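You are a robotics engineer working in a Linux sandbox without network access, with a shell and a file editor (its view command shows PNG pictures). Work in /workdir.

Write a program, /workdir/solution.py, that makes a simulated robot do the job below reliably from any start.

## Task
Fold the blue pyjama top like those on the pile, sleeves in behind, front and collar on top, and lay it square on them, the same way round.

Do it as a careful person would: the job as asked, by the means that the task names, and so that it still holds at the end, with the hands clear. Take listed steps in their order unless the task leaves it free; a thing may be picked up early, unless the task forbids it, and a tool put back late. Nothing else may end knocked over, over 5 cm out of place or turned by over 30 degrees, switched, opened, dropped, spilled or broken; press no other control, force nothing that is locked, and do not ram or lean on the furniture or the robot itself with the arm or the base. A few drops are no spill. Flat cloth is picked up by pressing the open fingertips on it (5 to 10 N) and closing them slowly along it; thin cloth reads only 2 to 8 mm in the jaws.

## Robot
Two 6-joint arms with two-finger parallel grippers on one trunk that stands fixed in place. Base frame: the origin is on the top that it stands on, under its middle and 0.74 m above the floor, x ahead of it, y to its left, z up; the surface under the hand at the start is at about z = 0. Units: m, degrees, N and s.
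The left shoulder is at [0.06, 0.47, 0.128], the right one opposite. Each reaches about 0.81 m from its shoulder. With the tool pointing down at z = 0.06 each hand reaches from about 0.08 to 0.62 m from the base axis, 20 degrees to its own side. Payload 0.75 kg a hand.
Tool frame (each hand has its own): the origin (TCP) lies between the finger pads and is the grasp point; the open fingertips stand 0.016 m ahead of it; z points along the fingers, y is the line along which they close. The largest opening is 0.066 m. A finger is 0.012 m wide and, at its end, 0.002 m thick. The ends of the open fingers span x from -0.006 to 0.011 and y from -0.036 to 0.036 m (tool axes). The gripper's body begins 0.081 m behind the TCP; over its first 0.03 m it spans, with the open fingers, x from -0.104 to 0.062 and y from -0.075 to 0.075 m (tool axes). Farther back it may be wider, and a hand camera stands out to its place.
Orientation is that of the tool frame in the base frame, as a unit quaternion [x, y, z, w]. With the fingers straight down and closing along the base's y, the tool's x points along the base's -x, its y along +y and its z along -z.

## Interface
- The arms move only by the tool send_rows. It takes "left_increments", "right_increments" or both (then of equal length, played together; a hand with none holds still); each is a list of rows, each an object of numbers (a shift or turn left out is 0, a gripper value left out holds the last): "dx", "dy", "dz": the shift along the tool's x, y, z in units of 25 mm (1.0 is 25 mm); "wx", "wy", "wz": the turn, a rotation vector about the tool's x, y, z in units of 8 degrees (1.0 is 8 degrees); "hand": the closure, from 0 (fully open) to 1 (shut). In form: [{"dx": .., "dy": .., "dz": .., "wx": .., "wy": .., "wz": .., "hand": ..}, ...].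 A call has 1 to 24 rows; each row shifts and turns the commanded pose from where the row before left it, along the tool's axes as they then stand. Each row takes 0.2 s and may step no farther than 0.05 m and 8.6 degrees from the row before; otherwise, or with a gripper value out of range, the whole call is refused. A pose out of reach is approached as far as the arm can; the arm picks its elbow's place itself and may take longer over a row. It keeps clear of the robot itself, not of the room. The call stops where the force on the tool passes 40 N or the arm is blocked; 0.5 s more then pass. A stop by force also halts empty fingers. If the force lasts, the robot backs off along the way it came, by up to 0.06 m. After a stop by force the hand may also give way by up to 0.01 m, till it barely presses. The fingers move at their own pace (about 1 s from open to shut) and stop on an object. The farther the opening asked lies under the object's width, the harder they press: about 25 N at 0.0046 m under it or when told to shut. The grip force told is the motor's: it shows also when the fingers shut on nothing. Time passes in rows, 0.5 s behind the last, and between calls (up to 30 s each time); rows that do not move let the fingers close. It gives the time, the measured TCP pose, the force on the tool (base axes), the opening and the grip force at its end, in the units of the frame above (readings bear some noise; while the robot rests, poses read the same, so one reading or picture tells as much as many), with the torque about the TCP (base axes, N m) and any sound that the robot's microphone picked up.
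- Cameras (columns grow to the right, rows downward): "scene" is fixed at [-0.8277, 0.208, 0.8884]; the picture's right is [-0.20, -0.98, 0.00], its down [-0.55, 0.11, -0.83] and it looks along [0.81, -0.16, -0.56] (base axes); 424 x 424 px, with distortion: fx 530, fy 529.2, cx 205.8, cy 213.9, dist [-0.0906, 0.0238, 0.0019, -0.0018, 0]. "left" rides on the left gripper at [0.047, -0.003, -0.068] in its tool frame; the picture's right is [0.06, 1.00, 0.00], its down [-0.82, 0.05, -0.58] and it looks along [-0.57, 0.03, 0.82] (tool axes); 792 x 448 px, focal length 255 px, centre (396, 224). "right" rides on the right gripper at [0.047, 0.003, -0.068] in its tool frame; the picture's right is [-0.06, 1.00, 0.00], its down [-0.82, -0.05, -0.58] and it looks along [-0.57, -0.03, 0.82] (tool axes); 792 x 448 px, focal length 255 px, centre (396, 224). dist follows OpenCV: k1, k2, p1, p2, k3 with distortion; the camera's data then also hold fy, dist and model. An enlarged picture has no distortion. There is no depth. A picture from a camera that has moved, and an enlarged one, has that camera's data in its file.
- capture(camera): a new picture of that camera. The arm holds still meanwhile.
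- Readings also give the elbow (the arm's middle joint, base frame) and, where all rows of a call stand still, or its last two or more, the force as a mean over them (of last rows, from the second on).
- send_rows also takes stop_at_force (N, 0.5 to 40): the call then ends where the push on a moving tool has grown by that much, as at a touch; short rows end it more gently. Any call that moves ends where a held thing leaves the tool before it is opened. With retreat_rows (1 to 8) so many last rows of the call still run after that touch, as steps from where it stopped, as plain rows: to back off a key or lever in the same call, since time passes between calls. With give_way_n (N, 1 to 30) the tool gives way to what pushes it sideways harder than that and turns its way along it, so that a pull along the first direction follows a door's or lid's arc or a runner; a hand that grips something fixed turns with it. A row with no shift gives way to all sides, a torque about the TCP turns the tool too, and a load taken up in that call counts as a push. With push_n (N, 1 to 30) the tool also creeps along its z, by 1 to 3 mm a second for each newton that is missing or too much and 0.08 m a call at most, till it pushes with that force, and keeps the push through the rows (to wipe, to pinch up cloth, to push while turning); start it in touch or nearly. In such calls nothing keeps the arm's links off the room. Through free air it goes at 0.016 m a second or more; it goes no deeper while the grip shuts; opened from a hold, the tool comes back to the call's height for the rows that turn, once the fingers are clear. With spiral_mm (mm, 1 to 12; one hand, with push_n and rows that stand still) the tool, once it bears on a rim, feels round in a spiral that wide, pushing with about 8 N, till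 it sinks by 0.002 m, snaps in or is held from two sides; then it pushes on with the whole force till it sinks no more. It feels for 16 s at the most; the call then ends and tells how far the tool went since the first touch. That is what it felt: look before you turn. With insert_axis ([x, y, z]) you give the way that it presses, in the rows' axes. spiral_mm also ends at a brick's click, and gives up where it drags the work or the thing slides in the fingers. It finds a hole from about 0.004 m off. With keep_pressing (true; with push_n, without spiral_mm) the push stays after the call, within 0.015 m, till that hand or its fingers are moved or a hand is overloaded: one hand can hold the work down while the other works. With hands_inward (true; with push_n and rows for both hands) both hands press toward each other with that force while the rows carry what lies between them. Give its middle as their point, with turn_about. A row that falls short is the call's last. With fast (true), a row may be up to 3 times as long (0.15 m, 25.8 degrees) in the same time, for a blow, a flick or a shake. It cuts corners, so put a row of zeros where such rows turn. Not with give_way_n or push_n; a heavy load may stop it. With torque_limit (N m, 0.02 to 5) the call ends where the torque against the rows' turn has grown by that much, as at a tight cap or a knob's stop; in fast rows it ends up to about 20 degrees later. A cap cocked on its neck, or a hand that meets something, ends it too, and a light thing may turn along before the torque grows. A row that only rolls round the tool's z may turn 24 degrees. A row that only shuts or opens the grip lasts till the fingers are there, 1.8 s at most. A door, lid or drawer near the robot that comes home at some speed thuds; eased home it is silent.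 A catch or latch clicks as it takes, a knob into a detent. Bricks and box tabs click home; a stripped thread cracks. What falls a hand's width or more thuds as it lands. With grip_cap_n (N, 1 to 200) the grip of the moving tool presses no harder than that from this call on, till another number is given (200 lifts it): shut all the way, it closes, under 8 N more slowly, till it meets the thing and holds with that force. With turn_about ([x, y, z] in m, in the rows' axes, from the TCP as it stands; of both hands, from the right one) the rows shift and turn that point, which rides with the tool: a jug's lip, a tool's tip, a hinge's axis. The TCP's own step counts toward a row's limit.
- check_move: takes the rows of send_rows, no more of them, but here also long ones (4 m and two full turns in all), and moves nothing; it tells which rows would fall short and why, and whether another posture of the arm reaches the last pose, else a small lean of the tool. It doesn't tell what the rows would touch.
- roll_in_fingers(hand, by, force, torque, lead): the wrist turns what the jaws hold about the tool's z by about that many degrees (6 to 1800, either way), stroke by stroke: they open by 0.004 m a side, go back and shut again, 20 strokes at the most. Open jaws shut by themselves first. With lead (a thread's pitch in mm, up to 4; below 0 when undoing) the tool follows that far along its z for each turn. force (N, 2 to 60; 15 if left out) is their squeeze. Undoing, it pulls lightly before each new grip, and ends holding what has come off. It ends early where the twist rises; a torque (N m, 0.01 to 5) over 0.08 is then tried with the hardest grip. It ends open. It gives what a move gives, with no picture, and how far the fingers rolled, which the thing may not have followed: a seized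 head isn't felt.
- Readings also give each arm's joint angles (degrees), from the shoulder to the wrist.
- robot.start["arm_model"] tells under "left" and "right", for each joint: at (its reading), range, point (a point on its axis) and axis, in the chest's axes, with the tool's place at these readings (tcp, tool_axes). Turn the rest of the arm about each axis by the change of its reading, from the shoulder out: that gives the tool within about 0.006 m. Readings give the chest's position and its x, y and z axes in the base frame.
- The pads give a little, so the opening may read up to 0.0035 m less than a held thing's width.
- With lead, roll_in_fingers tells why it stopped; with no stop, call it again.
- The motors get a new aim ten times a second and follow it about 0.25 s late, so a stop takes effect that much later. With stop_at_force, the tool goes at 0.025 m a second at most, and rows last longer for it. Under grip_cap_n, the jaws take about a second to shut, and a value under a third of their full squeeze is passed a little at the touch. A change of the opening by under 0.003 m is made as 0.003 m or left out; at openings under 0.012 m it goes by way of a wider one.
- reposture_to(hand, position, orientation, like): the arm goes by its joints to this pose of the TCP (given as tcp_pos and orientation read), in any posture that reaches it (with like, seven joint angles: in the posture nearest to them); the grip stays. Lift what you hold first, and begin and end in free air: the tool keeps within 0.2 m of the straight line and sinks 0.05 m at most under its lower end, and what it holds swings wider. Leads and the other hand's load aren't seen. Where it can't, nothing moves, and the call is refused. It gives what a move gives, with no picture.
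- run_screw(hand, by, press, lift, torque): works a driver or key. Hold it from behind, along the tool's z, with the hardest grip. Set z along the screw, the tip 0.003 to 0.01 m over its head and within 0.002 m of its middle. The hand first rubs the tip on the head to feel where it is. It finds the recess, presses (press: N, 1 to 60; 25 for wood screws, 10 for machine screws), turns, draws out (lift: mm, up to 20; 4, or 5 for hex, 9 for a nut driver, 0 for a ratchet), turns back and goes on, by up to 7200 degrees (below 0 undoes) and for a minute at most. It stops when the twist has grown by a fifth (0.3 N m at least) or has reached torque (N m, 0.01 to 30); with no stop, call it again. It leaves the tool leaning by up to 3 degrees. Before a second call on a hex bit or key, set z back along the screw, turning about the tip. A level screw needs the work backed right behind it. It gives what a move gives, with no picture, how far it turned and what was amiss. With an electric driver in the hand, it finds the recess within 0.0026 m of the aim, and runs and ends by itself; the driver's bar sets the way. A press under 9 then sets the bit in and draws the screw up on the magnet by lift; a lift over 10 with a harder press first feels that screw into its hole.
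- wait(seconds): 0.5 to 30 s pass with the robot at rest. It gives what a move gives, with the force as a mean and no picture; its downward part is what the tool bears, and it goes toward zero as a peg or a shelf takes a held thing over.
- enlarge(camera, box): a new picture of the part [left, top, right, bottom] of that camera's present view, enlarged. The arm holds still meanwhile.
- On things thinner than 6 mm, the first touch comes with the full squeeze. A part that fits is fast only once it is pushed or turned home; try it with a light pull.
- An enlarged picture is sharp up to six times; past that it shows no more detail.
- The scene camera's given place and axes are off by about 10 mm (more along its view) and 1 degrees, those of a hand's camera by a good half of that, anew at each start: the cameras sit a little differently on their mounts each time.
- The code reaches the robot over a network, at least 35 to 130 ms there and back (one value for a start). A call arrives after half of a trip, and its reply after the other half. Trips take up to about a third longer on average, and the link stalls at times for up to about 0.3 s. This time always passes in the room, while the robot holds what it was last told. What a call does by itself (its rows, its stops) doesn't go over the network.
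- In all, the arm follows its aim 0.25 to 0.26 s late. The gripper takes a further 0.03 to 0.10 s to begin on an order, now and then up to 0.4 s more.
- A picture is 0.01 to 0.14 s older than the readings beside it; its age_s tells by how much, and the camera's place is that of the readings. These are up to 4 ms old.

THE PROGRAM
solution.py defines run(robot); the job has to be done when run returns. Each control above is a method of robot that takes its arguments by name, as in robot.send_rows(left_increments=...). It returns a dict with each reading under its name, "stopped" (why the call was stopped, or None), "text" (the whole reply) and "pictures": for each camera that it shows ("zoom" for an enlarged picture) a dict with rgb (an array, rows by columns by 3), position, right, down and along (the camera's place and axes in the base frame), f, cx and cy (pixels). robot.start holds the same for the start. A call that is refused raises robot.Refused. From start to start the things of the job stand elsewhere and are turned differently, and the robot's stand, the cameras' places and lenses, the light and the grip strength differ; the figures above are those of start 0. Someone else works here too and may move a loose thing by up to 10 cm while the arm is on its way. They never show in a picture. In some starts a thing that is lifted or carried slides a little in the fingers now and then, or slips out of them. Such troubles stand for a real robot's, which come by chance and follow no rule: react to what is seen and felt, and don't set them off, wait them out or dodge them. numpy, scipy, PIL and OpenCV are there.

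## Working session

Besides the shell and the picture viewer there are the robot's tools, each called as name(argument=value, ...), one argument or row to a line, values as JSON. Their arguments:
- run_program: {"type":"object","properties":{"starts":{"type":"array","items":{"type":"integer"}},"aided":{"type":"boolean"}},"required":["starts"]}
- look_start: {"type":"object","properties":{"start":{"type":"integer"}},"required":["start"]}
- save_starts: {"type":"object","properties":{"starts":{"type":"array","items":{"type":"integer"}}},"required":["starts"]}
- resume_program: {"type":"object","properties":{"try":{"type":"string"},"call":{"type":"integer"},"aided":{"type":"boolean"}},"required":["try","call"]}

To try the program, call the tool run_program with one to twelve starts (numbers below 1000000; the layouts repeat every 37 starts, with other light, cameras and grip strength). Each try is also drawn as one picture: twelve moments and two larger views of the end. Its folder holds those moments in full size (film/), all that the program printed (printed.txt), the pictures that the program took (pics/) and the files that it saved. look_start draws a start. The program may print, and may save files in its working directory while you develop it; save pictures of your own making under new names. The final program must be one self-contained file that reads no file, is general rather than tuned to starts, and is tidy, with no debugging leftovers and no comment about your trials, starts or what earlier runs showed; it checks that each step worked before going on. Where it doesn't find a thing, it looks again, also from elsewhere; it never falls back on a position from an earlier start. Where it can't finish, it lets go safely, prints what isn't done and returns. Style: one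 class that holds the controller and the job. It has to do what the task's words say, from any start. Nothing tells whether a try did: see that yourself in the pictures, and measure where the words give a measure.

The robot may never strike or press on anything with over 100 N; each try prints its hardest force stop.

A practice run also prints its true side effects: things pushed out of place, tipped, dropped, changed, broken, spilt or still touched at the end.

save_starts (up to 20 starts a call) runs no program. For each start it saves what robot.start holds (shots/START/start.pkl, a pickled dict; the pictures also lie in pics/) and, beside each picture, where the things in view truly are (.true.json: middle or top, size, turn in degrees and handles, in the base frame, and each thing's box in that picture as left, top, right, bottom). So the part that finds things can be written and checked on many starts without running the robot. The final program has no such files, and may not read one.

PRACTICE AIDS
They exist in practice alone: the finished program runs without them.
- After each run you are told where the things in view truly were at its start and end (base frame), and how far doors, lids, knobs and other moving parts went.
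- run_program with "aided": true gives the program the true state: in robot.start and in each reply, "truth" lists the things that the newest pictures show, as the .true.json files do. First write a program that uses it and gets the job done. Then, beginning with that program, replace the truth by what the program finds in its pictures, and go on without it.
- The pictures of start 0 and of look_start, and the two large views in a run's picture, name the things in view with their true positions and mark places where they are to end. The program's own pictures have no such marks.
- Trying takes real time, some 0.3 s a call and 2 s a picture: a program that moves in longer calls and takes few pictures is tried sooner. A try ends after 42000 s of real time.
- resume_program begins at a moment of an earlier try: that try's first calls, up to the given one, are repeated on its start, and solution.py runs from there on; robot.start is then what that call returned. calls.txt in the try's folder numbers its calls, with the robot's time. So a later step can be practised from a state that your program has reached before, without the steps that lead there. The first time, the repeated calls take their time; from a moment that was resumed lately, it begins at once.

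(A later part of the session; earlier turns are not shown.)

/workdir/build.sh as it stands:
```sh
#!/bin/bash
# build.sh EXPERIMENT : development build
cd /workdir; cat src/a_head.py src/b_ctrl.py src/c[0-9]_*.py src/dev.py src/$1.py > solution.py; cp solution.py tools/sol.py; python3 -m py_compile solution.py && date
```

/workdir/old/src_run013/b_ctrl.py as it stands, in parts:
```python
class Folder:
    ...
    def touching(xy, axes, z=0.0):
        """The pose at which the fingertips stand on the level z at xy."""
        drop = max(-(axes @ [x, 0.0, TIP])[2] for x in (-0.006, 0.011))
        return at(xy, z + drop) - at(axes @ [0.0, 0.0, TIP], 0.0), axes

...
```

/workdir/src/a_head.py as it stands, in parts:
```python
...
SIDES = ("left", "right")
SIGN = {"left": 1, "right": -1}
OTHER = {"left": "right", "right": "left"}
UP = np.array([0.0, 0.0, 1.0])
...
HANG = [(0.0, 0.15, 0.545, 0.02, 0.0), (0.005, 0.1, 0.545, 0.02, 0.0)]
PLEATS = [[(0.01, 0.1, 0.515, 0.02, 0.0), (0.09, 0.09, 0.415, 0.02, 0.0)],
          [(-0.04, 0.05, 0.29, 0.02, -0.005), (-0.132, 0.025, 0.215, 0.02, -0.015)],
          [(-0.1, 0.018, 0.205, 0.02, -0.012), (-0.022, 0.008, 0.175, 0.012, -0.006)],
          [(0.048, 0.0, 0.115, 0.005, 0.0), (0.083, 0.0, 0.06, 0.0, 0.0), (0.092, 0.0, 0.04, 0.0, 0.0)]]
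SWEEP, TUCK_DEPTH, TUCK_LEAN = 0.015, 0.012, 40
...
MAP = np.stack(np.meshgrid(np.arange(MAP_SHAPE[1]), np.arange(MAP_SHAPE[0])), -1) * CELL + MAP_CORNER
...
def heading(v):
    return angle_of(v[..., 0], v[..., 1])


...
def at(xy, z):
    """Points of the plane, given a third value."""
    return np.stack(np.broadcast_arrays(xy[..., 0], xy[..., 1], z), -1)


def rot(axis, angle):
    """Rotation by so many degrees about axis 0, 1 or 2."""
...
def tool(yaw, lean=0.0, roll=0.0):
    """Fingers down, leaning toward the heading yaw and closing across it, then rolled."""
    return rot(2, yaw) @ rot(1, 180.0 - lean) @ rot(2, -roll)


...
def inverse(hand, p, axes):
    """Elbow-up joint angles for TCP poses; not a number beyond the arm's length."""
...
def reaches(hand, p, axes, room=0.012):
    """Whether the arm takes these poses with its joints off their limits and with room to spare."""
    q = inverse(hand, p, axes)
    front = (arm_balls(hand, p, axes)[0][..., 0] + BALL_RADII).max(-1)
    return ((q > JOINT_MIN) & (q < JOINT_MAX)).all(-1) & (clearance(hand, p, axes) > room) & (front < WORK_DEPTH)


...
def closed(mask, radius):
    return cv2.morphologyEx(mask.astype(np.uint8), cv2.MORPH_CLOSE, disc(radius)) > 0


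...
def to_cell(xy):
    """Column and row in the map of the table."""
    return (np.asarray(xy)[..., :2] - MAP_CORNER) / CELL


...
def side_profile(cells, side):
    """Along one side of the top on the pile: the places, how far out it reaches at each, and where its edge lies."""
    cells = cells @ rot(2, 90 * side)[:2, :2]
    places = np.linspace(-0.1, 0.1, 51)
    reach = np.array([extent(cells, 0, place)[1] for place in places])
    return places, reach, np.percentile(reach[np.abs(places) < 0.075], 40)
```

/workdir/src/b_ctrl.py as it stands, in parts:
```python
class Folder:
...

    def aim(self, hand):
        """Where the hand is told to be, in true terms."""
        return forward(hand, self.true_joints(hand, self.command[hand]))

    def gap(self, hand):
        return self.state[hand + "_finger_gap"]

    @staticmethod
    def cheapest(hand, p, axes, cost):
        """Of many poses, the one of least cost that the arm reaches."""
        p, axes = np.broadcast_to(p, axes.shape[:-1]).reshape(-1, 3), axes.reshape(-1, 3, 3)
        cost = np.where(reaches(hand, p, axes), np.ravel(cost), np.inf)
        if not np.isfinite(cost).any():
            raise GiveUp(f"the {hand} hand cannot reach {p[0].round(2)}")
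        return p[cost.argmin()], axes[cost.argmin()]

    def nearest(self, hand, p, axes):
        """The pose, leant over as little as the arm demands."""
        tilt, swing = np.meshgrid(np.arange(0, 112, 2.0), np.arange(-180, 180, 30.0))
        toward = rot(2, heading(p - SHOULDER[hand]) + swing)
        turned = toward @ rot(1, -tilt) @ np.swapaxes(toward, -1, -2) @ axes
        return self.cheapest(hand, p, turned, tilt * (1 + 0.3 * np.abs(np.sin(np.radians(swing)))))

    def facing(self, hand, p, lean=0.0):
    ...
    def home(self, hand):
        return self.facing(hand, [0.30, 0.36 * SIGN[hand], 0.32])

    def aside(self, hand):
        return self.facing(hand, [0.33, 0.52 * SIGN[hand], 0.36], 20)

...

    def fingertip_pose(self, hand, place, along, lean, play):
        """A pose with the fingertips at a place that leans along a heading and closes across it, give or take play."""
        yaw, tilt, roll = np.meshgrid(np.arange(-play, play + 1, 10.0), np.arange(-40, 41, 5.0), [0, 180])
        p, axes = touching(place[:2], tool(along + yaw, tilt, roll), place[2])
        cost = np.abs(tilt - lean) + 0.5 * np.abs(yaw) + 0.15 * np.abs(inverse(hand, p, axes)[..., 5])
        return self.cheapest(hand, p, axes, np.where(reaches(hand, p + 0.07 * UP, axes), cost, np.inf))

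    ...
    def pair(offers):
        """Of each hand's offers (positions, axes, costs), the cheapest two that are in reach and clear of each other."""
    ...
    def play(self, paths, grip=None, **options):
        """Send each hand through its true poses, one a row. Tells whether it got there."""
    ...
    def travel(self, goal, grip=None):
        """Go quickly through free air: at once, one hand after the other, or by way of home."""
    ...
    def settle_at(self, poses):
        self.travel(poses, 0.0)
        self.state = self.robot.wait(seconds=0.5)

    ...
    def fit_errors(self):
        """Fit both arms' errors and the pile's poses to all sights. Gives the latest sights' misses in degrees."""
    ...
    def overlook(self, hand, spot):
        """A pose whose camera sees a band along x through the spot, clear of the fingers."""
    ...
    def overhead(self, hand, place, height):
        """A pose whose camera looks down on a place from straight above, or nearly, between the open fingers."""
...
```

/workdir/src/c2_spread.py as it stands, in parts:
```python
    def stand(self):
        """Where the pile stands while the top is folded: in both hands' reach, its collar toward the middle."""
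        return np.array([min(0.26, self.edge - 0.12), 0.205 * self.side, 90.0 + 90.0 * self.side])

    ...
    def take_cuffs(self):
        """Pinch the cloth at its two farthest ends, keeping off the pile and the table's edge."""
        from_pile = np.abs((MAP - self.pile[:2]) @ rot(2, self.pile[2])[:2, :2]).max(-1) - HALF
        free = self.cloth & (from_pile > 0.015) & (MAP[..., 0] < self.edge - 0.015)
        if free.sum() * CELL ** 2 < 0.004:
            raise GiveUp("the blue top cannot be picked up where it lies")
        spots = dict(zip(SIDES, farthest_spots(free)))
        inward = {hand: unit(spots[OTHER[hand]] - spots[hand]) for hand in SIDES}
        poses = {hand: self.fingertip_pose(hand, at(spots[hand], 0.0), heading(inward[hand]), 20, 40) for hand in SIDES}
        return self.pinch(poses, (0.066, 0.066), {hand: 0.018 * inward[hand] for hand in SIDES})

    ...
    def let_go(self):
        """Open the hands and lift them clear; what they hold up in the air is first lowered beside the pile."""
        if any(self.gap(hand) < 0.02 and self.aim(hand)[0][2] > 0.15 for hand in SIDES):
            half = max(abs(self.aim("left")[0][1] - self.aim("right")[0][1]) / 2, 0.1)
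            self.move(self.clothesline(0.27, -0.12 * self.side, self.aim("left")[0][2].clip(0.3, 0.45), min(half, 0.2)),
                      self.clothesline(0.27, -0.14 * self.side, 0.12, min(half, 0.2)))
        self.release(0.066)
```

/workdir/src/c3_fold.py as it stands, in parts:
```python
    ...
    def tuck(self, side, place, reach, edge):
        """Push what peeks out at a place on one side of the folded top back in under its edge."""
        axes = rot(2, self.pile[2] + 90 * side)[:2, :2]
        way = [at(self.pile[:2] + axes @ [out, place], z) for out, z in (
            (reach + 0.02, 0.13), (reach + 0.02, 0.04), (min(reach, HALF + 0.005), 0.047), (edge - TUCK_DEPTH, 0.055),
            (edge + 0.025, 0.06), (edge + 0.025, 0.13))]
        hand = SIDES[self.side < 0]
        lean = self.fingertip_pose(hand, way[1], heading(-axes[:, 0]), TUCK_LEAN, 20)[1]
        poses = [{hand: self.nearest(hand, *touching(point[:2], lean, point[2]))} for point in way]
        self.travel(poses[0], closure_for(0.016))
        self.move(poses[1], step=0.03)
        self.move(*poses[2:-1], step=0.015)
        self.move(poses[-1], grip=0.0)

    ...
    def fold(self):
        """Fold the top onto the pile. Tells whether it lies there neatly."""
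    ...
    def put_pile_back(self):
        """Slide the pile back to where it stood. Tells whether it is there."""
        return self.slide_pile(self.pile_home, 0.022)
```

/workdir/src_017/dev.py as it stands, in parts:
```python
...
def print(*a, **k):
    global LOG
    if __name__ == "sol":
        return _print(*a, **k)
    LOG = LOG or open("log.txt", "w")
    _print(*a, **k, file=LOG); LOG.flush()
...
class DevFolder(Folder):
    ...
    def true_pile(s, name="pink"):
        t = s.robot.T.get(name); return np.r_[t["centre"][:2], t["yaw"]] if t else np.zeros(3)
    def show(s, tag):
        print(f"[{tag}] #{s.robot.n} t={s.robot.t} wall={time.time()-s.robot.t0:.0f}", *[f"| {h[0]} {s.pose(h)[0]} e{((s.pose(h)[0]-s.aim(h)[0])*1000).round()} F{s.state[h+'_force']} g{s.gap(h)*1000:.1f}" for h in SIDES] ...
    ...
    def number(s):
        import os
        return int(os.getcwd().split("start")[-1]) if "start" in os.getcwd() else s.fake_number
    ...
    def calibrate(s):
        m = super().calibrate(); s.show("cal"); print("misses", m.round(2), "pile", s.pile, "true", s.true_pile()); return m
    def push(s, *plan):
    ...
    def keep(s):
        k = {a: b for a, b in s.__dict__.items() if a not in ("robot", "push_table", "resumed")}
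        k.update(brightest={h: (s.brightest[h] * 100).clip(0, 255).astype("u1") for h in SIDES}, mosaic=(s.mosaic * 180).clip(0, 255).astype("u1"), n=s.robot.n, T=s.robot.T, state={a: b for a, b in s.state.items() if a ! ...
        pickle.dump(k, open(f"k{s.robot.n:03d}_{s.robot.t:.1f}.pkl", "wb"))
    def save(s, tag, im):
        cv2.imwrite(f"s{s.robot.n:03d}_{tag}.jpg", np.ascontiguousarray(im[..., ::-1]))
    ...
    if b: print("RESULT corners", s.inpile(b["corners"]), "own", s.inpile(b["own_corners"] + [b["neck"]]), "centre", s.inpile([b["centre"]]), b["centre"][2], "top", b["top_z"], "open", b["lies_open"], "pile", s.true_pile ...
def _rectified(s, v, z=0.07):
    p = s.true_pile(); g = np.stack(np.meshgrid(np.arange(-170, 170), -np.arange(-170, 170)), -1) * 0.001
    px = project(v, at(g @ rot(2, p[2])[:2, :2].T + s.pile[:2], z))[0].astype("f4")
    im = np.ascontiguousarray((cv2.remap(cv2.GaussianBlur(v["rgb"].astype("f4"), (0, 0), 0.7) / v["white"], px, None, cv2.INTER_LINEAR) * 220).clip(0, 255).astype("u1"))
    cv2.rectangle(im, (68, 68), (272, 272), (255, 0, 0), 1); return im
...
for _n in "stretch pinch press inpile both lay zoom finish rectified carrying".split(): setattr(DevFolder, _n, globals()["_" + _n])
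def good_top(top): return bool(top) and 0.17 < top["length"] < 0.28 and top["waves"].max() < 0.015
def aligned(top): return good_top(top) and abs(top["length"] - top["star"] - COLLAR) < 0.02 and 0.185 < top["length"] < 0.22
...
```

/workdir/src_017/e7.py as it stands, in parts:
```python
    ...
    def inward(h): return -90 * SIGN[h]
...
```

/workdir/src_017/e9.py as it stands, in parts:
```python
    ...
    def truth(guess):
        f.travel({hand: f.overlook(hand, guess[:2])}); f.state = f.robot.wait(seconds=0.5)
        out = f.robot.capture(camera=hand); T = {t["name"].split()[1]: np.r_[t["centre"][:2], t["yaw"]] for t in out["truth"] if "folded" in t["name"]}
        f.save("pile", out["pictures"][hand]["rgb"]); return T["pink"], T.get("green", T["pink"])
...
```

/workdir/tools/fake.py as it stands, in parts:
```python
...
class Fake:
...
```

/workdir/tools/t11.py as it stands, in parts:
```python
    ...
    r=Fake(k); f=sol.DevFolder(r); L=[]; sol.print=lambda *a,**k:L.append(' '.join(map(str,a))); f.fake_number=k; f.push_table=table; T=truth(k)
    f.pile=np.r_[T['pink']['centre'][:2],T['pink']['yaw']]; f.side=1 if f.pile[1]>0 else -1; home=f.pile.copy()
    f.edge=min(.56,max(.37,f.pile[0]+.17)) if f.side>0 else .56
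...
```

```bash
cd /workdir && python3 - <<'EOF'
s=open('src/dev.py').read()
s=s[:s.index('def good_top(top)')]
s=s.replace('''        m = super().calibrate(); s.show("cal"); print("misses", m.round(2), "pile", s.pile, "true", s.true_pile()); return m''',
'''        super().calibrate(); s.show("cal"); print("misses", s.fit_errors().round(2), "pile", s.pile, "true", s.true_pile(), "home", s.pile_home, [len(a) for a in s.sights])
    def find_top(s):
        s.tag = "heap"; super().find_top()
    def spread(s, toward):
        super().spread(toward); s.tag = "L"
    def align(s, top):
        super().align(top); s.tag = "A"
    def see_top(s, toward):
        top = super().see_top(toward); print("TOP", {k: np.round(v, 3).tolist() for k, v in top.items()} if top else None); return top
    def spot_pile(s):
        super().spot_pile(); print("spot", s.pile, s.true_pile())
    def slide_pile(s, goal, near):
        r = super().slide_pile(goal, near); print("SLID", r, "goal", goal, "seen", s.pile, "true", s.true_pile()); return r
    def fold_onto_pile(s, top):
        r = super().fold_onto_pile(top); print("FOLD", r)
        if r: s.tag = "folded"; s.keep(); s.finish()
        return r
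    def outline(s):
        c = super().outline(); s.show("outline"); s.keep()
        im = s.rectified(s.last_view, 0.062, s.pile)
        m = np.zeros((170, 170), "u1"); ij = np.rint(c / 0.002 * [1, -1] + 85).astype(int).clip(0, 169); m[ij[:, 1], ij[:, 0]] = 1
        cv2.drawContours(im, [2 * k for k in cv2.findContours(closed(m, 1).astype("u1"), 0, 1)[0]], -1, (255, 255, 0), 1); s.save("out", im)
        if len(c): print("   sides", [(round(1000 * r.max()), round(1000 * e)) for _, r, e in (side_profile(c, k) for k in range(4))])
        return c
    def look(s, hand, box=None):
        v = super().look(hand, box); s.robot.view = v; return v
    last_view = property(lambda s: s.robot.view)
    def tuck(s, *a):
        print("TUCK", np.array(a)); super().tuck(*a); s.show("tucked")''')
s=s.replace('''def _rectified(s, v, z=0.07):
    p = s.true_pile();''','''def _rectified(s, v, z=0.07, p=None):
    p = s.true_pile() if p is None else p;''')
s+='''def tell_result(f):
    f.travel({h: f.aside(h) for h in SIDES})
'''
open('src/dev.py','w').write(s)
open('src/e16.py','w').write('''def varied(tilt, on, skew):
    hang = [(a, o, z, tilt, 0.0) for a, o, z, t, k in HANG]
    return dict(HANG=hang, PLEATS=[[(0.01, 0.1, 0.515, tilt, 0.0), (0.09, 0.09, 0.415, tilt, 0.0)],
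          [(-0.04, on[0], 0.29, tilt, skew / 3), (-0.132, on[1], 0.215, tilt, skew)],
          [(-0.1, 0.7 * on[1], 0.205, tilt, 0.8 * skew), (-0.022, 0.3 * on[1], 0.175, 0.6 * tilt, 0.4 * skew)], PLEATS[3]])
VARS = [dict(), varied(0.01, (0.03, 0.012), -0.025), varied(0.03, (0.06, 0.04), 0.0)]
STARTS = [233, 247, 225, 232, 238, 245, 226, 227, 255, 223, 231, 235]
PLAN = {n: VARS[k % 3] for k, n in enumerate(STARTS)}
def experiment(f):
    V = PLAN.get(f.number(), {}); globals().update(V); print(V); f.tag = "heap"
    try:
        print("NEAT", f.fold())
    except GiveUp:
        print(traceback.format_exc()); f.let_go()
    print("BACK", f.put_pile_back()); f.finish()
''')
open('tools/t12.py','w').write('''"""Dry run of spread, align, fold and tuck for reach. env V verbose, VAR variant index"""
import sys,os,time; sys.path.insert(0,'/workdir/tools')
from fake import *; from tr import truth
import cv2; from sol import *
os.makedirs('/tmp/w',exist_ok=True); os.chdir('/tmp/w'); rnd=np.random.default_rng(int(os.environ.get('SEED',1)))
if os.environ.get('VAR'): sol.__dict__.update(sol.VARS[int(os.environ['VAR'])])
for k in [int(a) for a in sys.argv[1:]] or range(37):
    r=Fake(k); f=sol.DevFolder(r); L=[]; sol.print=lambda *a,**k:L.append(' '.join(map(str,a))); T=truth(k); f.scene=f.both=f.keep=f.finish=lambda *a:None
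    f.side=1 if T['pink']['centre'][1]>0 else -1; f.edge=min(.56,{5:.37,33:.362,22:.42,4:.416}.get(k,.5)) if f.side>0 else .56
    f.pile=f.stand()+rnd.uniform(-1,1,3)*[.02,.02,10]
    m=np.zeros(sol.MAP_SHAPE,'u1'); c=np.array(T['blue']['own_corners'])[:2,:2]; cv2.line(m,*[tuple(to_cell(p).astype(int).tolist()) for p in c],1,15); f.cloth=m>0
    f.travel({h:f.home(h) for h in sol.SIDES}); y=-.115*f.side; toward=-f.side*(-1 if os.environ.get('FLIP') else 1); stage='survey'; t0=time.time()
    try:
        for centre in (np.array([.3,-.08*f.side]),MAP[f.cloth].mean(0).clip([.2,-.2],[.3,.2]),np.array([.3,y])):
            for inner in SIDES: f.settle_at({h:f.overlook(h,centre+np.array([0,SIGN[h]*(.08 if h==inner else .31)])) for h in SIDES})
        stage='spread'
        f.spread(toward); x=(0.205 if toward>0 else min(.43,f.edge-.025)); stage='align'
        a=(0 if toward>0 else 180)+rnd.uniform(-5,5); top=dict(origin=np.array([x+rnd.uniform(-.02,.02),y-f.side*rnd.uniform(.02,.07)]),axes=rot(2,a)[:2,:2],length=.232,star=.06)
        f.travel({h:f.home(h) for h in sol.SIDES}); f.align(top); stage='fold'
        top['origin']=top['origin']+.032*top['axes'][:,0]; top["length"]=.2; top["star"]=.088
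        f.travel({h:f.home(h) for h in sol.SIDES}); f.fold_onto_pile(top); stage='look'; h=SIDES[f.side<0]; o=f.overhead(h,at(f.pile,.07),.42)
        for sd in range(4):
            for pl in (-.08,.08):
                f.settle_at({h:o,OTHER[h]:f.aside(OTHER[h])})
                try: f.tuck(sd,pl,.125,.1)
                except sol.GiveUp as e: L.append(f'!! tuck {sd} {pl}')
        stage='ok'
    except sol.GiveUp as e: stage+=repr(e)
    if os.environ.get("V"): print(*L,sep="\\n")
    print(k,f.side,stage,f.pile,'t',round(r.st['t']),'cpu',round(time.time()-t0),[l for l in L if '!!' in l][:5],sorted(r.warn)[:1])
''')
EOF
./build.sh e16 && python3 -c "
print([(n,n%37) for n in [233, 247, 225, 232, 238, 245, 226, 227, 255, 223, 231, 235]])" && (python3 tools/t12.py $(seq 0 18) > /tmp/a.txt 2>&1 & python3 tools/t12.py $(seq 19 36) > /tmp/b.txt 2>&1; wait; cat /tmp/a.txt /tmp/b.txt)
```

```text
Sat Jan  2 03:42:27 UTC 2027
[(233, 11), (247, 25), (225, 3), (232, 10), (238, 16), (245, 23), (226, 4), (227, 5), (255, 33), (223, 1), (231, 9), (235, 13)]
0 -1 ok [ 0.26  -0.187 -7.117] t 150 cpu 3 [] []
1 1 ok [  0.273   0.201 180.992] t 156 cpu 3 [] []
2 1 ok [  0.253   0.217 176.064] t 152 cpu 3 [] []
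3 -1 ok [ 0.248 -0.215  5.007] t 149 cpu 3 [] []
4 1 ok [  0.278   0.214 180.825] t 153 cpu 3 [] []
5 1 ok [  0.251   0.19  182.47 ] t 152 cpu 3 [] []
6 -1 ok [ 0.242 -0.204 -0.813] t 149 cpu 3 [] []
7 1 ok [  0.264   0.195 186.798] t 155 cpu 3 [] []
8 1 ok [  0.246   0.218 183.666] t 156 cpu 3 [] []
9 1 ok [  0.248   0.188 187.105] t 152 cpu 3 [] []
10 -1 ok [ 0.251 -0.225  2.914] t 149 cpu 3 [] []
11 1 spreadGiveUp('the blue top cannot be picked up where it lies') [  0.249   0.211 186.101] t 14 cpu 0 [] []
12 -1 ok [ 0.279 -0.219 -0.356] t 151 cpu 3 [] []
13 1 ok [  0.241   0.212 188.382] t 154 cpu 3 [] []
14 1 ok [  0.25    0.216 174.233] t 150 cpu 3 [] []
15 1 ok [  0.247   0.2   176.335] t 150 cpu 3 [] []
16 -1 ok [ 0.24  -0.215 -1.576] t 150 cpu 3 [] []
17 1 ok [  0.269   0.211 178.625] t 151 cpu 3 [] []
18 -1 ok [ 0.254 -0.203 -6.074] t 149 cpu 3 [] []
19 -1 ok [ 0.26  -0.187 -7.117] t 150 cpu 3 [] []
20 1 ok [  0.273   0.201 180.992] t 153 cpu 3 [] []
21 1 ok [  0.253   0.217 176.064] t 151 cpu 3 ['   !! #14 separation -0.006 clearance 0.120', '   !! #15 separation -0.006 clearance 0.114', '   !! #16 separation -0.006 clearance 0.114', '   !! #17 separation -0.006 clearance 0.114', '   !! #18 separation -0.011 clearance 0.114'] []
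22 1 ok [  0.248   0.195 185.007] t 152 cpu 3 [] []
23 -1 ok [ 0.278 -0.196  0.825] t 151 cpu 3 [] []
24 -1 ok [ 0.261 -0.22   2.47 ] t 149 cpu 3 [] []
25 1 ok [  0.242   0.206 179.187] t 151 cpu 3 [] []
26 1 ok [  0.264   0.195 186.798] t 154 cpu 3 [] []
27 1 ok [  0.246   0.218 183.666] t 153 cpu 3 [] []
28 1 ok [  0.248   0.188 187.105] t 156 cpu 3 [] []
29 1 ok [  0.251   0.185 182.914] t 153 cpu 3 [] []
30 1 ok [  0.249   0.211 186.101] t 152 cpu 3 [] []
31 1 ok [  0.276   0.202 181.79 ] t 153 cpu 3 [] []
32 1 ok [  0.273   0.22  183.207] t 156 cpu 3 [] []
33 1 ok [  0.255   0.188 186.51 ] t 151 cpu 3 [] []
34 -1 ok [ 0.268 -0.218 -2.075] t 151 cpu 3 [] []
35 -1 ok [ 0.244 -0.2   -2.392] t 150 cpu 3 [] []
36 1 ok [  0.275   0.21  186.205] t 152 cpu 3 [] []
```

```bash
cd /workdir && python3 - <<'EOF'
s=open('src/b_ctrl.py').read()
old=s[s.index('    def fingertip_pose('):s.index('    @staticmethod\n    def pair(')]
new='''    @staticmethod
    def fingertip_offers(hand, place, along, lean, play):
        """Poses and costs for fingertips at a place that lean along a heading and close across it, give or take play."""
        yaw, tilt, roll = (a.ravel() for a in np.meshgrid(np.arange(-play, play + 1, 10.0), np.arange(-40, 41, 5.0), [0, 180]))
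        p, axes = touching(place[:2], tool(along + yaw, tilt, roll), place[2])
        cost = np.abs(tilt - lean) + 0.5 * np.abs(yaw) + 0.15 * np.abs(inverse(hand, p, axes)[..., 5])
        return p, axes, np.where(reaches(hand, p + 0.07 * UP, axes), 20 * cost, np.inf)

'''
s=s.replace(old,new); open('src/b_ctrl.py','w').write(s)
s=open('src/c2_spread.py').read()
s=s.replace('''        poses = {hand: self.fingertip_pose(hand, at(spots[hand], 0.0), heading(inward[hand]), 20, 40) for hand in SIDES}
''','''        poses = self.pair({hand: self.fingertip_offers(hand, at(spots[hand], 0.0), heading(inward[hand]), 20, 40)
                           for hand in SIDES})
''')
open('src/c2_spread.py','w').write(s)
s=open('src/c3_fold.py').read()
s=s.replace('''lean = self.fingertip_pose(hand, way[1], heading(-axes[:, 0]), TUCK_LEAN, 20)[1]''','''lean = self.cheapest(hand, *self.fingertip_offers(hand, way[1], heading(-axes[:, 0]), TUCK_LEAN, 20))[1]''')
open('src/c3_fold.py','w').write(s)
s=open('tools/t12.py').read()
s=s.replace("f.pile=f.stand()+rnd.uniform(-1,1,3)*[.02,.02,10]","f.pile=np.r_[T['pink']['centre'][:2],T['pink']['yaw']]")
s=s.replace("f.spread(toward); x=","f.spread(toward); f.pile=f.stand()+rnd.uniform(-1,1,3)*[.02,.02,10]; x=")
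open('tools/t12.py','w').write(s)
EOF
./build.sh e16 && (python3 tools/t12.py $(seq 0 18) > /tmp/a.txt 2>&1 & python3 tools/t12.py $(seq 19 36) > /tmp/b.txt 2>&1; wait; cat /tmp/a.txt /tmp/b.txt | grep -v "ok.*\[\] \[\]"); for v in 1 2; do VAR=$v SEED=$v python3 tools/t12.py 0 1 3 4 5 10 33 | grep -v "ok.*\[\] \[\]"; done; FLIP=1 python3 tools/t12.py 0 1 3 4 5 10 33; V=1 python3 tools/t12.py 1 3 | cut -c1-200
```

```text
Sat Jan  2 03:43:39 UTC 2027
0 -1 ok [ 0.25  -0.213  6.285] t 147 cpu 3 [] ['left limit t=65 [ 0.14 -0.11  0.29] [  81.   24.   53.    6.   67. -173.]']
0 -1 ok [ 0.26  -0.187 -7.117] t 151 cpu 3 [] []
1 1 ok [  0.273   0.201 180.992] t 155 cpu 3 [] []
3 -1 ok [ 0.253 -0.193 -3.936] t 150 cpu 3 [] []
4 1 spreadGiveUp('the right hand cannot reach [ 0.16 -0.46  0.09]') [ 0.132  0.214 82.   ] t 14 cpu 0 [] []
5 1 spreadGiveUp('the right hand cannot reach [ 0.12 -0.46  0.09]') [ 0.195  0.204 72.   ] t 14 cpu 0 [] []
10 -1 ok [ 0.248 -0.215  5.007] t 149 cpu 3 [] []
33 1 spreadGiveUp('the right hand cannot reach [ 0.12 -0.46  0.09]') [ 0.064  0.244 92.   ] t 14 cpu 0 [] []
   #1 send_rows ['fast']: 
   #2 send_rows ['fast']: 
   #3 wait ['seconds']: 
   #4 send_rows ['fast']: 
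   #5 wait ['seconds']: 
   #6 send_rows ['fast']: 
   #7 wait ['seconds']: 
   #8 send_rows ['fast']: 
   #9 wait ['seconds']: 
   #10 send_rows ['fast']: 
   #11 wait ['seconds']: 
   #12 send_rows ['fast']: 
   #13 wait ['seconds']: 
   #14 send_rows ['fast']: 
   #15 send_rows []: 
   #16 send_rows []: 
   #17 send_rows ['push_n']: 
      press #17 66 {'left': 4.0, 'right': 4.0}
[pinch True] #17 t=20.400000000000002 wall=0 | l [ 0.287 -0.056  0.021] e[-0.  3.  8.] F[0.3, -0.6, 0.2] g4.0 | r [ 0.315 -0.28   0.019] e[ 0. -3.  8.] F[-0.7, 0.4, -0.7] g4.0
   #18 send_rows []: 
   #19 send_rows []: 
   #20 send_rows []: 
   #21 send_rows []: 
   #22 send_rows []: 
   #23 send_rows []: 
[stretch True] #23 t=29.8 wall=0 | l [0.32  0.235 0.428] e[-0.  3.  8.] F[0.3, -0.6, 0.2] g4.0 | r [ 0.32  -0.465  0.428] e[ 0. -3.  8.] F[-0.7, 0.4, -0.7] g4.0
      truth [[0.315, -0.271, 0.004], [0.288, -0.063, 0.002], [0.341, -0.161, 0.001], [0.356, -0.173, 0.001]] [0.262, -0.15, 0.002] 0.102 [[0.423, -0.185, 0.032], [0.301, -0.058, 0.036], [0.244, -0.146
   #24 send_rows []: 
   #25 send_rows []: 
   #26 send_rows []: 
   #27 send_rows []: 
   #28 send_rows ['fast']: 
   #29 send_rows ['fast']: 
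   #30 send_rows []: 
   #31 send_rows []: 
   #32 send_rows ['push_n']: 
      press #32 31 {'left': 4.0, 'right': 4.0}
[pinch True] #32 t=45.400000000000006 wall=1 | l [ 0.279 -0.074  0.028] e[-0.  3.  8.] F[0.3, -0.6, 0.2] g4.0 | r [ 0.292 -0.25   0.027] e[ 0. -2.  9.] F[-0.7, 0.4, -0.7] g4.0
   #33 send_rows []: 
   #34 send_rows []: 
   #35 send_rows []: 
   #36 send_rows ['fast']: 
      carry l [ 0.364 -0.05   0.08 ] tilt 15 q [59. 44. 51.  3. 71. 62.] r [ 0.219 -0.062  0.08 ] tilt 15 q [ 75.  16.  97. -16.  63.  78.]
      carry l [ 0.366 -0.07   0.22 ] tilt 30 q [59. 36. 41.  6. 73. 63.] r [ 0.221 -0.082  0.22 ] tilt 10 q [72.  9. 79. -9. 88. 68.]
      carry l [ 0.341 -0.037  0.323] tilt 35 q [60. 26. 40.  4. 79. 84.] r [ 0.209 -0.096  0.318] tilt 5 q [ 70.  10.  58.  -4. 108.  45.]
      carry l [0.322 0.002 0.415] tilt 45 q [ 61.  15.  43.   1.  77. 104.] r [ 0.217 -0.098  0.405] tilt 20 q [ 72.   8.  44. -10. 110.  23.]
      carry l [0.309 0.04  0.507] tilt 60 q [ 53.   6.  44.  17.  72. 120.] r [ 0.244 -0.089  0.492] tilt 45 q [65.  1. 44. -1. 90.  1.]
      carry l [0.3   0.081 0.59 ] tilt 75 q [ 52.  -2.  46.  17.  62. 138.] r [ 0.282 -0.062  0.57 ] tilt 70 q [ 57.   0.  45.  11.  66. -24.]
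      carry l [0.252 0.155 0.605] tilt 70 q [ 36.  -6.  41.  43.  84. 140.] r [0.234 0.012 0.585] tilt 80 q [ 72.   5.  44.  -5.  52. -11.]
      carry l [0.253 0.205 0.605] tilt 65 q [ 37. -11.  42.  27.  88. 135.] r [0.235 0.063 0.585] tilt 85 q [74. 14. 35. -8. 46. -9.]
      carry l [0.248 0.206 0.575] tilt 55 q [ 41.  -9.  38.  21.  98. 137.] r [0.23  0.063 0.555] tilt 80 q [75. 11. 42. -9. 47. -7.]
      carry l [0.17  0.226 0.475] tilt 25 q [ 58. -13.  53.  11. 116. 148.] r [0.152 0.083 0.455] tilt 60 q [ 86.  14.  45. -18.  63.   3.]
      carry l [0.307 0.249 0.35 ] tilt 10 q [ 38.  -6.  71.   7. 107. 123.] r [0.284 0.107 0.33 ] tilt 45 q [ 69.  28.  40.  -1.  67. -14.]
      carry l [0.406 0.261 0.275] tilt 5 q [ 29.   8.  70.   4.  99. 113.] r [0.373 0.121 0.255] tilt 45 q [ 60.  38.  37.   6.  60. -23.]
      carry l [0.373 0.272 0.265] tilt 0 q [ 32.   3.  78.  -0.  99. 115.] r [0.344 0.132 0.245] tilt 45 q [ 64.  36.  44.   3.  56. -20.]
      carry l [0.294 0.293 0.231] tilt 0 q [ 37. -12. 102.  -0.  91. 120.] r [0.271 0.151 0.219] tilt 40 q [ 72.  36.  46.  -3.  58. -10.]
      carry l [0.223 0.31  0.168] tilt 0 q [ 44. -24. 124.  -0.  80. 127.] r [0.205 0.166 0.163] tilt 35 q [79. 39. 49. -8. 58. -2.]
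      carry l [0.188 0.315 0.11 ] tilt 0 q [ 50. -26. 137.  -0.  69. 133.] r [0.17  0.171 0.11 ] tilt 30 q [83. 43. 50. -9. 58.  2.]
      carry l [0.179 0.316 0.09 ] tilt 0 q [ 52. -26. 141.  -0.  65. 135.] r [0.161 0.172 0.09 ] tilt 25 q [81. 48. 44.  1. 64. -2.]
   #37 send_rows ['fast']: 
   #38 send_rows []: 
   #39 send_rows []: 
   #40 send_rows ['push_n']: 
      press #40 45 {'left': 4.0, 'right': 4.0}
[pinch True] #40 t=58.000000000000014 wall=2 | l [ 0.361 -0.05   0.028] e[-0.  3.  8.] F[0.3, -0.6, 0.2] g4.0 | r [ 0.212 -0.062  0.03 ] e[ 0. -2.  9.] F[-0.7, 0.4, -0.7] g4.0
   #41 send_rows []: 
   #42 send_rows []: 
   #43 wait ['seconds']: 
   #44 send_rows []: 
   #45 send_rows []: 
   #46 send_rows []: 
   #47 send_rows []: 
   #48 send_rows []: 
   #49 send_rows []: 
   #50 send_rows []: 
FOLD True
   #51 send_rows ['fast']: 
   #52 wait ['seconds']: 
TUCK [ 0.    -0.08   0.125  0.1  ]
   #53 send_rows ['fast']: 
   #54 send_rows []: 
   #55 send_rows []: 
   #56 send_rows []: 
[tucked] #56 t=90.10000000000002 wall=3 | l [0.146 0.321 0.154] e[-0.  3.  8.] F[0.3, -0.6, 0.2] g66.0 | r [ 0.33  -0.522  0.369] e[ 0. -2.  9.] F[-0.7, 0.4, -0.7] g66.0
   #57 send_rows ['fast']: 
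   #58 wait ['seconds']: 
TUCK [0.    0.08  0.125 0.1  ]
   #59 send_rows ['fast']: 
   #60 send_rows []: 
   #61 send_rows []: 
   #62 send_rows []: 
[tucked] #62 t=99.00000000000003 wall=3 | l [0.116 0.163 0.154] e[-0.  3.  8.] F[0.3, -0.6, 0.2] g66.0 | r [ 0.33  -0.522  0.369] e[ 0. -2.  9.] F[-0.7, 0.4, -0.7] g66.0
   #63 send_rows ['fast']: 
   #64 wait ['seconds']: 
TUCK [ 1.    -0.08   0.125  0.1  ]
   #65 send_rows ['fast']: 
   #66 send_rows []: 
   #67 send_rows []: 
   #68 send_rows []: 
[tucked] #68 t=108.30000000000003 wall=3 | l [0.164 0.103 0.155] e[-0.  3.  8.] F[0.3, -0.6, 0.2] g66.0 | r [ 0.33  -0.522  0.369] e[ 0. -2.  9.] F[-0.7, 0.4, -0.7] g66.0
   #69 send_rows ['fast']: 
   #70 wait ['seconds']: 
TUCK [1.    0.08  0.125 0.1  ]
   #71 send_rows ['fast']: 
   #72 send_rows []: 
   #73 send_rows []: 
   #74 send_rows []: 
[tucked] #74 t=117.00000000000003 wall=3 | l [0.319 0.083 0.154] e[-0.  3.  8.] F[0.3, -0.6, 0.2] g66.0 | r [ 0.33  -0.522  0.369] e[ 0. -2.  9.] F[-0.7, 0.4, -0.7] g66.0
   #75 send_rows ['fast']: 
   #76 wait ['seconds']: 
TUCK [ 2.    -0.08   0.125  0.1  ]
   #77 send_rows ['fast']: 
   #78 send_rows []: 
   #79 send_rows []: 
   #80 send_rows []: 
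[tucked] #80 t=125.90000000000003 wall=3 | l [0.381 0.13  0.155] e[-0.  3.  8.] F[0.3, -0.6, 0.2] g66.0 | r [ 0.33  -0.522  0.369] e[ 0. -2.  9.] F[-0.7, 0.4, -0.7] g66.0
   #81 send_rows ['fast']: 
   #82 wait ['seconds']: 
TUCK [2.    0.08  0.125 0.1  ]
   #83 send_rows ['fast']: 
   #84 send_rows []: 
   #85 send_rows []: 
   #86 send_rows []: 
[tucked] #86 t=134.60000000000002 wall=3 | l [0.398 0.289 0.155] e[-0.  3.  8.] F[0.3, -0.6, 0.2] g66.0 | r [ 0.33  -0.522  0.369] e[ 0. -2.  9.] F[-0.7, 0.4, -0.7] g66.0
   #87 send_rows ['fast']: 
   #88 wait ['seconds']: 
TUCK [ 3.    -0.08   0.125  0.1  ]
   #89 send_rows ['fast']: 
   #90 send_rows []: 
   #91 send_rows []: 
   #92 send_rows []: 
[tucked] #92 t=143.70000000000002 wall=3 | l [0.356 0.35  0.154] e[-0.  3.  8.] F[0.3, -0.6, 0.2] g66.0 | r [ 0.33  -0.522  0.369] e[ 0. -2.  9.] F[-0.7, 0.4, -0.7] g66.0
   #93 send_rows ['fast']: 
   #94 wait ['seconds']: 
TUCK [3.    0.08  0.125 0.1  ]
   #95 send_rows ['fast']: 
   #96 send_rows []: 
   #97 send_rows []: 
   #98 send_rows []: 
[tucked] #98 t=152.6 wall=3 | l [0.196 0.36  0.154] e[-0.  3.  8.] F[0.3, -0.6, 0.2] g66.0 | r [ 0.33  -0.522  0.369] e[ 0. -2.  9.] F[-0.7, 0.4, -0.7] g66.0
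1 1 ok [  0.26    0.223 172.883] t 153 cpu 3 [] []
   #1 send_rows ['fast']: 
   #2 send_rows ['fast']: 
   #3 wait ['seconds']: 
   #4 send_rows ['fast']: 
   #5 wait ['seconds']: 
   #6 send_rows ['fast']: 
   #7 wait ['seconds']: 
   #8 send_rows ['fast']: 
   #9 wait ['seconds']: 
   #10 send_rows ['fast']: 
   #11 wait ['seconds']: 
   #12 send_rows ['fast']: 
   #13 wait ['seconds']: 
   #14 send_rows ['fast']: 
   #15 send_rows []: 
   #16 send_rows []: 
   #17 send_rows ['push_n']: 
      press #17 66 {'left': 4.0, 'right': 4.0}
[pinch True] #17 t=19.200000000000003 wall=0 | l [0.145 0.298 0.018] e[ 0. -0.  8.] F[0.2, -0.3, 0.3] g4.0 | r [0.275 0.119 0.021] e[ 1. -3.  8.] F[0.2, 0.1, -1.5] g4.0
   #18 send_rows []: 
   #19 send_rows []: 
   #20 send_rows []: 
   #21 send_rows []: 
   #22 send_rows []: 
   #23 send_rows []: 
[stretch True] #23 t=26.400000000000002 wall=0 | l [0.32  0.462 0.428] e[ 0. -0.  8.] F[0.2, -0.3, 0.3] g4.0 | r [ 0.321 -0.235  0.428] e[ 1. -3.  8.] F[0.2, 0.1, -1.5] g4.0
      truth [[0.148, 0.297, 0.004], [0.272, 0.127, 0.002], [0.178, 0.188, 0.001], [0.159, 0.191, 0.001]] [0.253, 0.215, 0.002] 0.102 [[0.094, 0.169, 0.032], [0.263, 0.117, 0.035], [0.27, 0.221, 0.01],
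   #24 send_rows []: 
   #25 send_rows []: 
   #26 send_rows []: 
   #27 send_rows []: 
   #28 send_rows ['fast']: 
   #29 send_rows ['fast']: 
   #30 send_rows []: 
   #31 send_rows []: 
   #32 send_rows ['push_n']: 
      press #32 31 {'left': 4.0, 'right': 4.0}
[pinch True] #32 t=42.0 wall=0 | l [0.359 0.234 0.027] e[-0. -0.  8.] F[0.2, -0.3, 0.3] g4.0 | r [0.344 0.057 0.028] e[ 1. -3.  8.] F[0.2, 0.1, -1.5] g4.0
   #33 send_rows []: 
   #34 send_rows []: 
   #35 send_rows []: 
   #36 send_rows ['fast']: 
      carry l [0.4   0.036 0.08 ] tilt 0 q [52. 44. 49. -0. 87. 47.] r [0.256 0.048 0.08 ] tilt 10 q [ 73.  42.  52. -10.  83.  79.]
      carry l [0.402 0.056 0.22 ] tilt 10 q [49. 33. 43.  3. 95. 45.] r [0.258 0.068 0.22 ] tilt 20 q [72. 33. 44. -6. 84. 76.]
      carry l [0.412 0.077 0.318] tilt 25 q [50. 21. 45. -4. 89. 68.] r [0.275 0.03  0.323] tilt 30 q [ 71.  23.  43. -11.  86.  50.]
      carry l [0.392 0.089 0.405] tilt 35 q [50. 17. 37. -2. 91. 92.] r [ 0.286 -0.01   0.415] tilt 40 q [66. 15. 41. -5. 85. 21.]
      carry l [0.347 0.088 0.492] tilt 50 q [ 53.   9.  36.  -0.  85. 120.] r [ 0.291 -0.045  0.507] tilt 55 q [58.  8. 38.  7. 80. -6.]
      carry l [0.289 0.062 0.57 ] tilt 70 q [ 62.   0.  44.  -3.  65. 152.] r [ 0.291 -0.081  0.59 ] tilt 75 q [ 47.  -0.  45.  31.  66. -37.]
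      carry l [0.269 0.004 0.585] tilt 80 q [ 60.   5.  43.  17.  53. 152.] r [ 0.272 -0.14   0.605] tilt 70 q [ 40.  -3.  38.  34.  81. -35.]
      carry l [ 0.275 -0.046  0.585] tilt 85 q [ 63.  14.  35.  14.  47. 154.] r [ 0.278 -0.19   0.605] tilt 70 q [ 28.  -8.  44.  45.  85. -41.]
      carry l [ 0.28  -0.046  0.555] tilt 80 q [ 63.  12.  41.  15.  48. 153.] r [ 0.283 -0.19   0.575] tilt 60 q [ 30.  -4.  39.  38.  94. -39.]
      carry l [ 0.36  -0.055  0.455] tilt 70 q [ 54.  17.  47.  25.  50. 141.] r [ 0.363 -0.198  0.475] tilt 40 q [ 33.   1.  45.  18.  97. -50.]
      carry l [ 0.234 -0.097  0.33 ] tilt 45 q [ 68.  22.  50.  16.  66. 158.] r [ 0.231 -0.241  0.35 ] tilt 10 q [ 52. -16.  82.   2. 104. -38.]
      carry l [ 0.147 -0.124  0.255] tilt 30 q [ 80.  32.  42.   5.  77. 155.] r [ 0.135 -0.267  0.275] tilt 5 q [ 69. -29. 107.   1.  97. -22.]
      carry l [ 0.178 -0.13   0.245] tilt 40 q [ 72.  29.  53.  22.  64. 160.] r [ 0.168 -0.274  0.265] tilt 0 q [ 61. -25. 106.   0.  99. -30.]
      carry l [ 0.253 -0.138  0.219] tilt 35 q [ 69.  38.  41.  12.  69. 159.] r [ 0.249 -0.283  0.231] tilt 0 q [ 45. -18. 106.   0.  91. -46.]
      carry l [ 0.32  -0.145  0.163] tilt 35 q [ 66.  44.  41.   6.  61. 155.] r [ 0.323 -0.29   0.168] tilt 0 q [ 34.  -7. 108.   0.  79. -57.]
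      carry l [ 0.355 -0.144  0.11 ] tilt 35 q [ 62.  48.  42.   8.  55. 151.] r [ 0.358 -0.289  0.11 ] tilt 0 q [ 31.   2. 110.   0.  69. -60.]
      carry l [ 0.364 -0.144  0.09 ] tilt 35 q [ 61.  50.  43.   9.  53. 149.] r [ 0.367 -0.289  0.09 ] tilt 0 q [ 31.   4. 110.   0.  65. -60.]
   #37 send_rows ['fast']: 
   #38 send_rows []: 
   #39 send_rows []: 
   #40 send_rows ['push_n']: 
      press #40 45 {'left': 4.0, 'right': 4.0}
[pinch True] #40 t=54.400000000000006 wall=2 | l [0.4   0.036 0.026] e[-0. -0.  8.] F[0.2, -0.3, 0.3] g4.0 | r [0.253 0.048 0.027] e[ 1. -3.  8.] F[0.2, 0.1, -1.5] g4.0
   #41 send_rows []: 
   #42 send_rows []: 
   #43 wait ['seconds']: 
   #44 send_rows []: 
   #45 send_rows []: 
   #46 send_rows []: 
   #47 send_rows []: 
   #48 send_rows []: 
   #49 send_rows []: 
   #50 send_rows []: 
FOLD True
   #51 send_rows ['fast']: 
   #52 wait ['seconds']: 
TUCK [ 0.    -0.08   0.125  0.1  ]
   #53 send_rows ['fast']: 
   #54 send_rows []: 
   #55 send_rows []: 
   #56 send_rows []: 
[tucked] #56 t=86.50000000000001 wall=2 | l [0.33  0.52  0.368] e[-0. -0.  8.] F[0.2, -0.3, 0.3] g66.0 | r [ 0.403 -0.289  0.155] e[ 1. -3.  8.] F[0.2, 0.1, -1.5] g66.0
   #57 send_rows ['fast']: 
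   #58 wait ['seconds']: 
TUCK [0.    0.08  0.125 0.1  ]
   #59 send_rows ['fast']: 
   #60 send_rows []: 
   #61 send_rows []: 
   #62 send_rows []: 
[tucked] #62 t=95.20000000000002 wall=3 | l [0.33  0.52  0.368] e[-0. -0.  8.] F[0.2, -0.3, 0.3] g66.0 | r [ 0.402 -0.129  0.155] e[ 1. -3.  8.] F[0.2, 0.1, -1.5] g66.0
   #63 send_rows ['fast']: 
   #64 wait ['seconds']: 
TUCK [ 1.    -0.08   0.125  0.1  ]
   #65 send_rows ['fast']: 
   #66 send_rows []: 
   #67 send_rows []: 
   #68 send_rows []: 
[tucked] #68 t=104.10000000000002 wall=3 | l [0.33  0.52  0.368] e[-0. -0.  8.] F[0.2, -0.3, 0.3] g66.0 | r [ 0.351 -0.079  0.155] e[ 1. -3.  8.] F[0.2, 0.1, -1.5] g66.0
   #69 send_rows ['fast']: 
   #70 wait ['seconds']: 
TUCK [1.    0.08  0.125 0.1  ]
   #71 send_rows ['fast']: 
   #72 send_rows []: 
   #73 send_rows []: 
   #74 send_rows []: 
[tucked] #74 t=112.80000000000003 wall=3 | l [0.33  0.52  0.368] e[-0. -0.  8.] F[0.2, -0.3, 0.3] g66.0 | r [ 0.191 -0.08   0.155] e[ 1. -3.  8.] F[0.2, 0.1, -1.5] g66.0
   #75 send_rows ['fast']: 
   #76 wait ['seconds']: 
TUCK [ 2.    -0.08   0.125  0.1  ]
   #77 send_rows ['fast']: 
   #78 send_rows []: 
   #79 send_rows []: 
   #80 send_rows []: 
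[tucked] #80 t=122.30000000000003 wall=3 | l [0.33  0.52  0.368] e[-0. -0.  8.] F[0.2, -0.3, 0.3] g66.0 | r [ 0.137 -0.134  0.154] e[ 1. -3.  8.] F[0.2, 0.1, -1.5] g66.0
   #81 send_rows ['fast']: 
   #82 wait ['seconds']: 
TUCK [2.    0.08  0.125 0.1  ]
   #83 send_rows ['fast']: 
   #84 send_rows []: 
   #85 send_rows []: 
   #86 send_rows []: 
[tucked] #86 t=132.4 wall=3 | l [0.33  0.52  0.368] e[-0. -0.  8.] F[0.2, -0.3, 0.3] g66.0 | r [ 0.141 -0.29   0.155] e[ 1. -3.  8.] F[0.2, 0.1, -1.5] g66.0
   #87 send_rows ['fast']: 
   #88 wait ['seconds']: 
TUCK [ 3.    -0.08   0.125  0.1  ]
   #89 send_rows ['fast']: 
   #90 send_rows []: 
   #91 send_rows []: 
   #92 send_rows []: 
[tucked] #92 t=141.1 wall=3 | l [0.33  0.52  0.368] e[-0. -0.  8.] F[0.2, -0.3, 0.3] g66.0 | r [ 0.194 -0.343  0.157] e[ 1. -3.  8.] F[0.2, 0.1, -1.5] g66.0
   #93 send_rows ['fast']: 
   #94 wait ['seconds']: 
TUCK [3.    0.08  0.125 0.1  ]
   #95 send_rows ['fast']: 
   #96 send_rows []: 
   #97 send_rows []: 
   #98 send_rows []: 
[tucked] #98 t=149.99999999999997 wall=3 | l [0.33  0.52  0.368] e[-0. -0.  8.] F[0.2, -0.3, 0.3] g66.0 | r [ 0.356 -0.345  0.154] e[ 1. -3.  8.] F[0.2, 0.1, -1.5] g66.0
3 -1 ok [ 0.273 -0.209  0.992] t 150 cpu 3 [] []
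```

```bash
cd /workdir
./build.sh e16
```

```text
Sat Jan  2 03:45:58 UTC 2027
```

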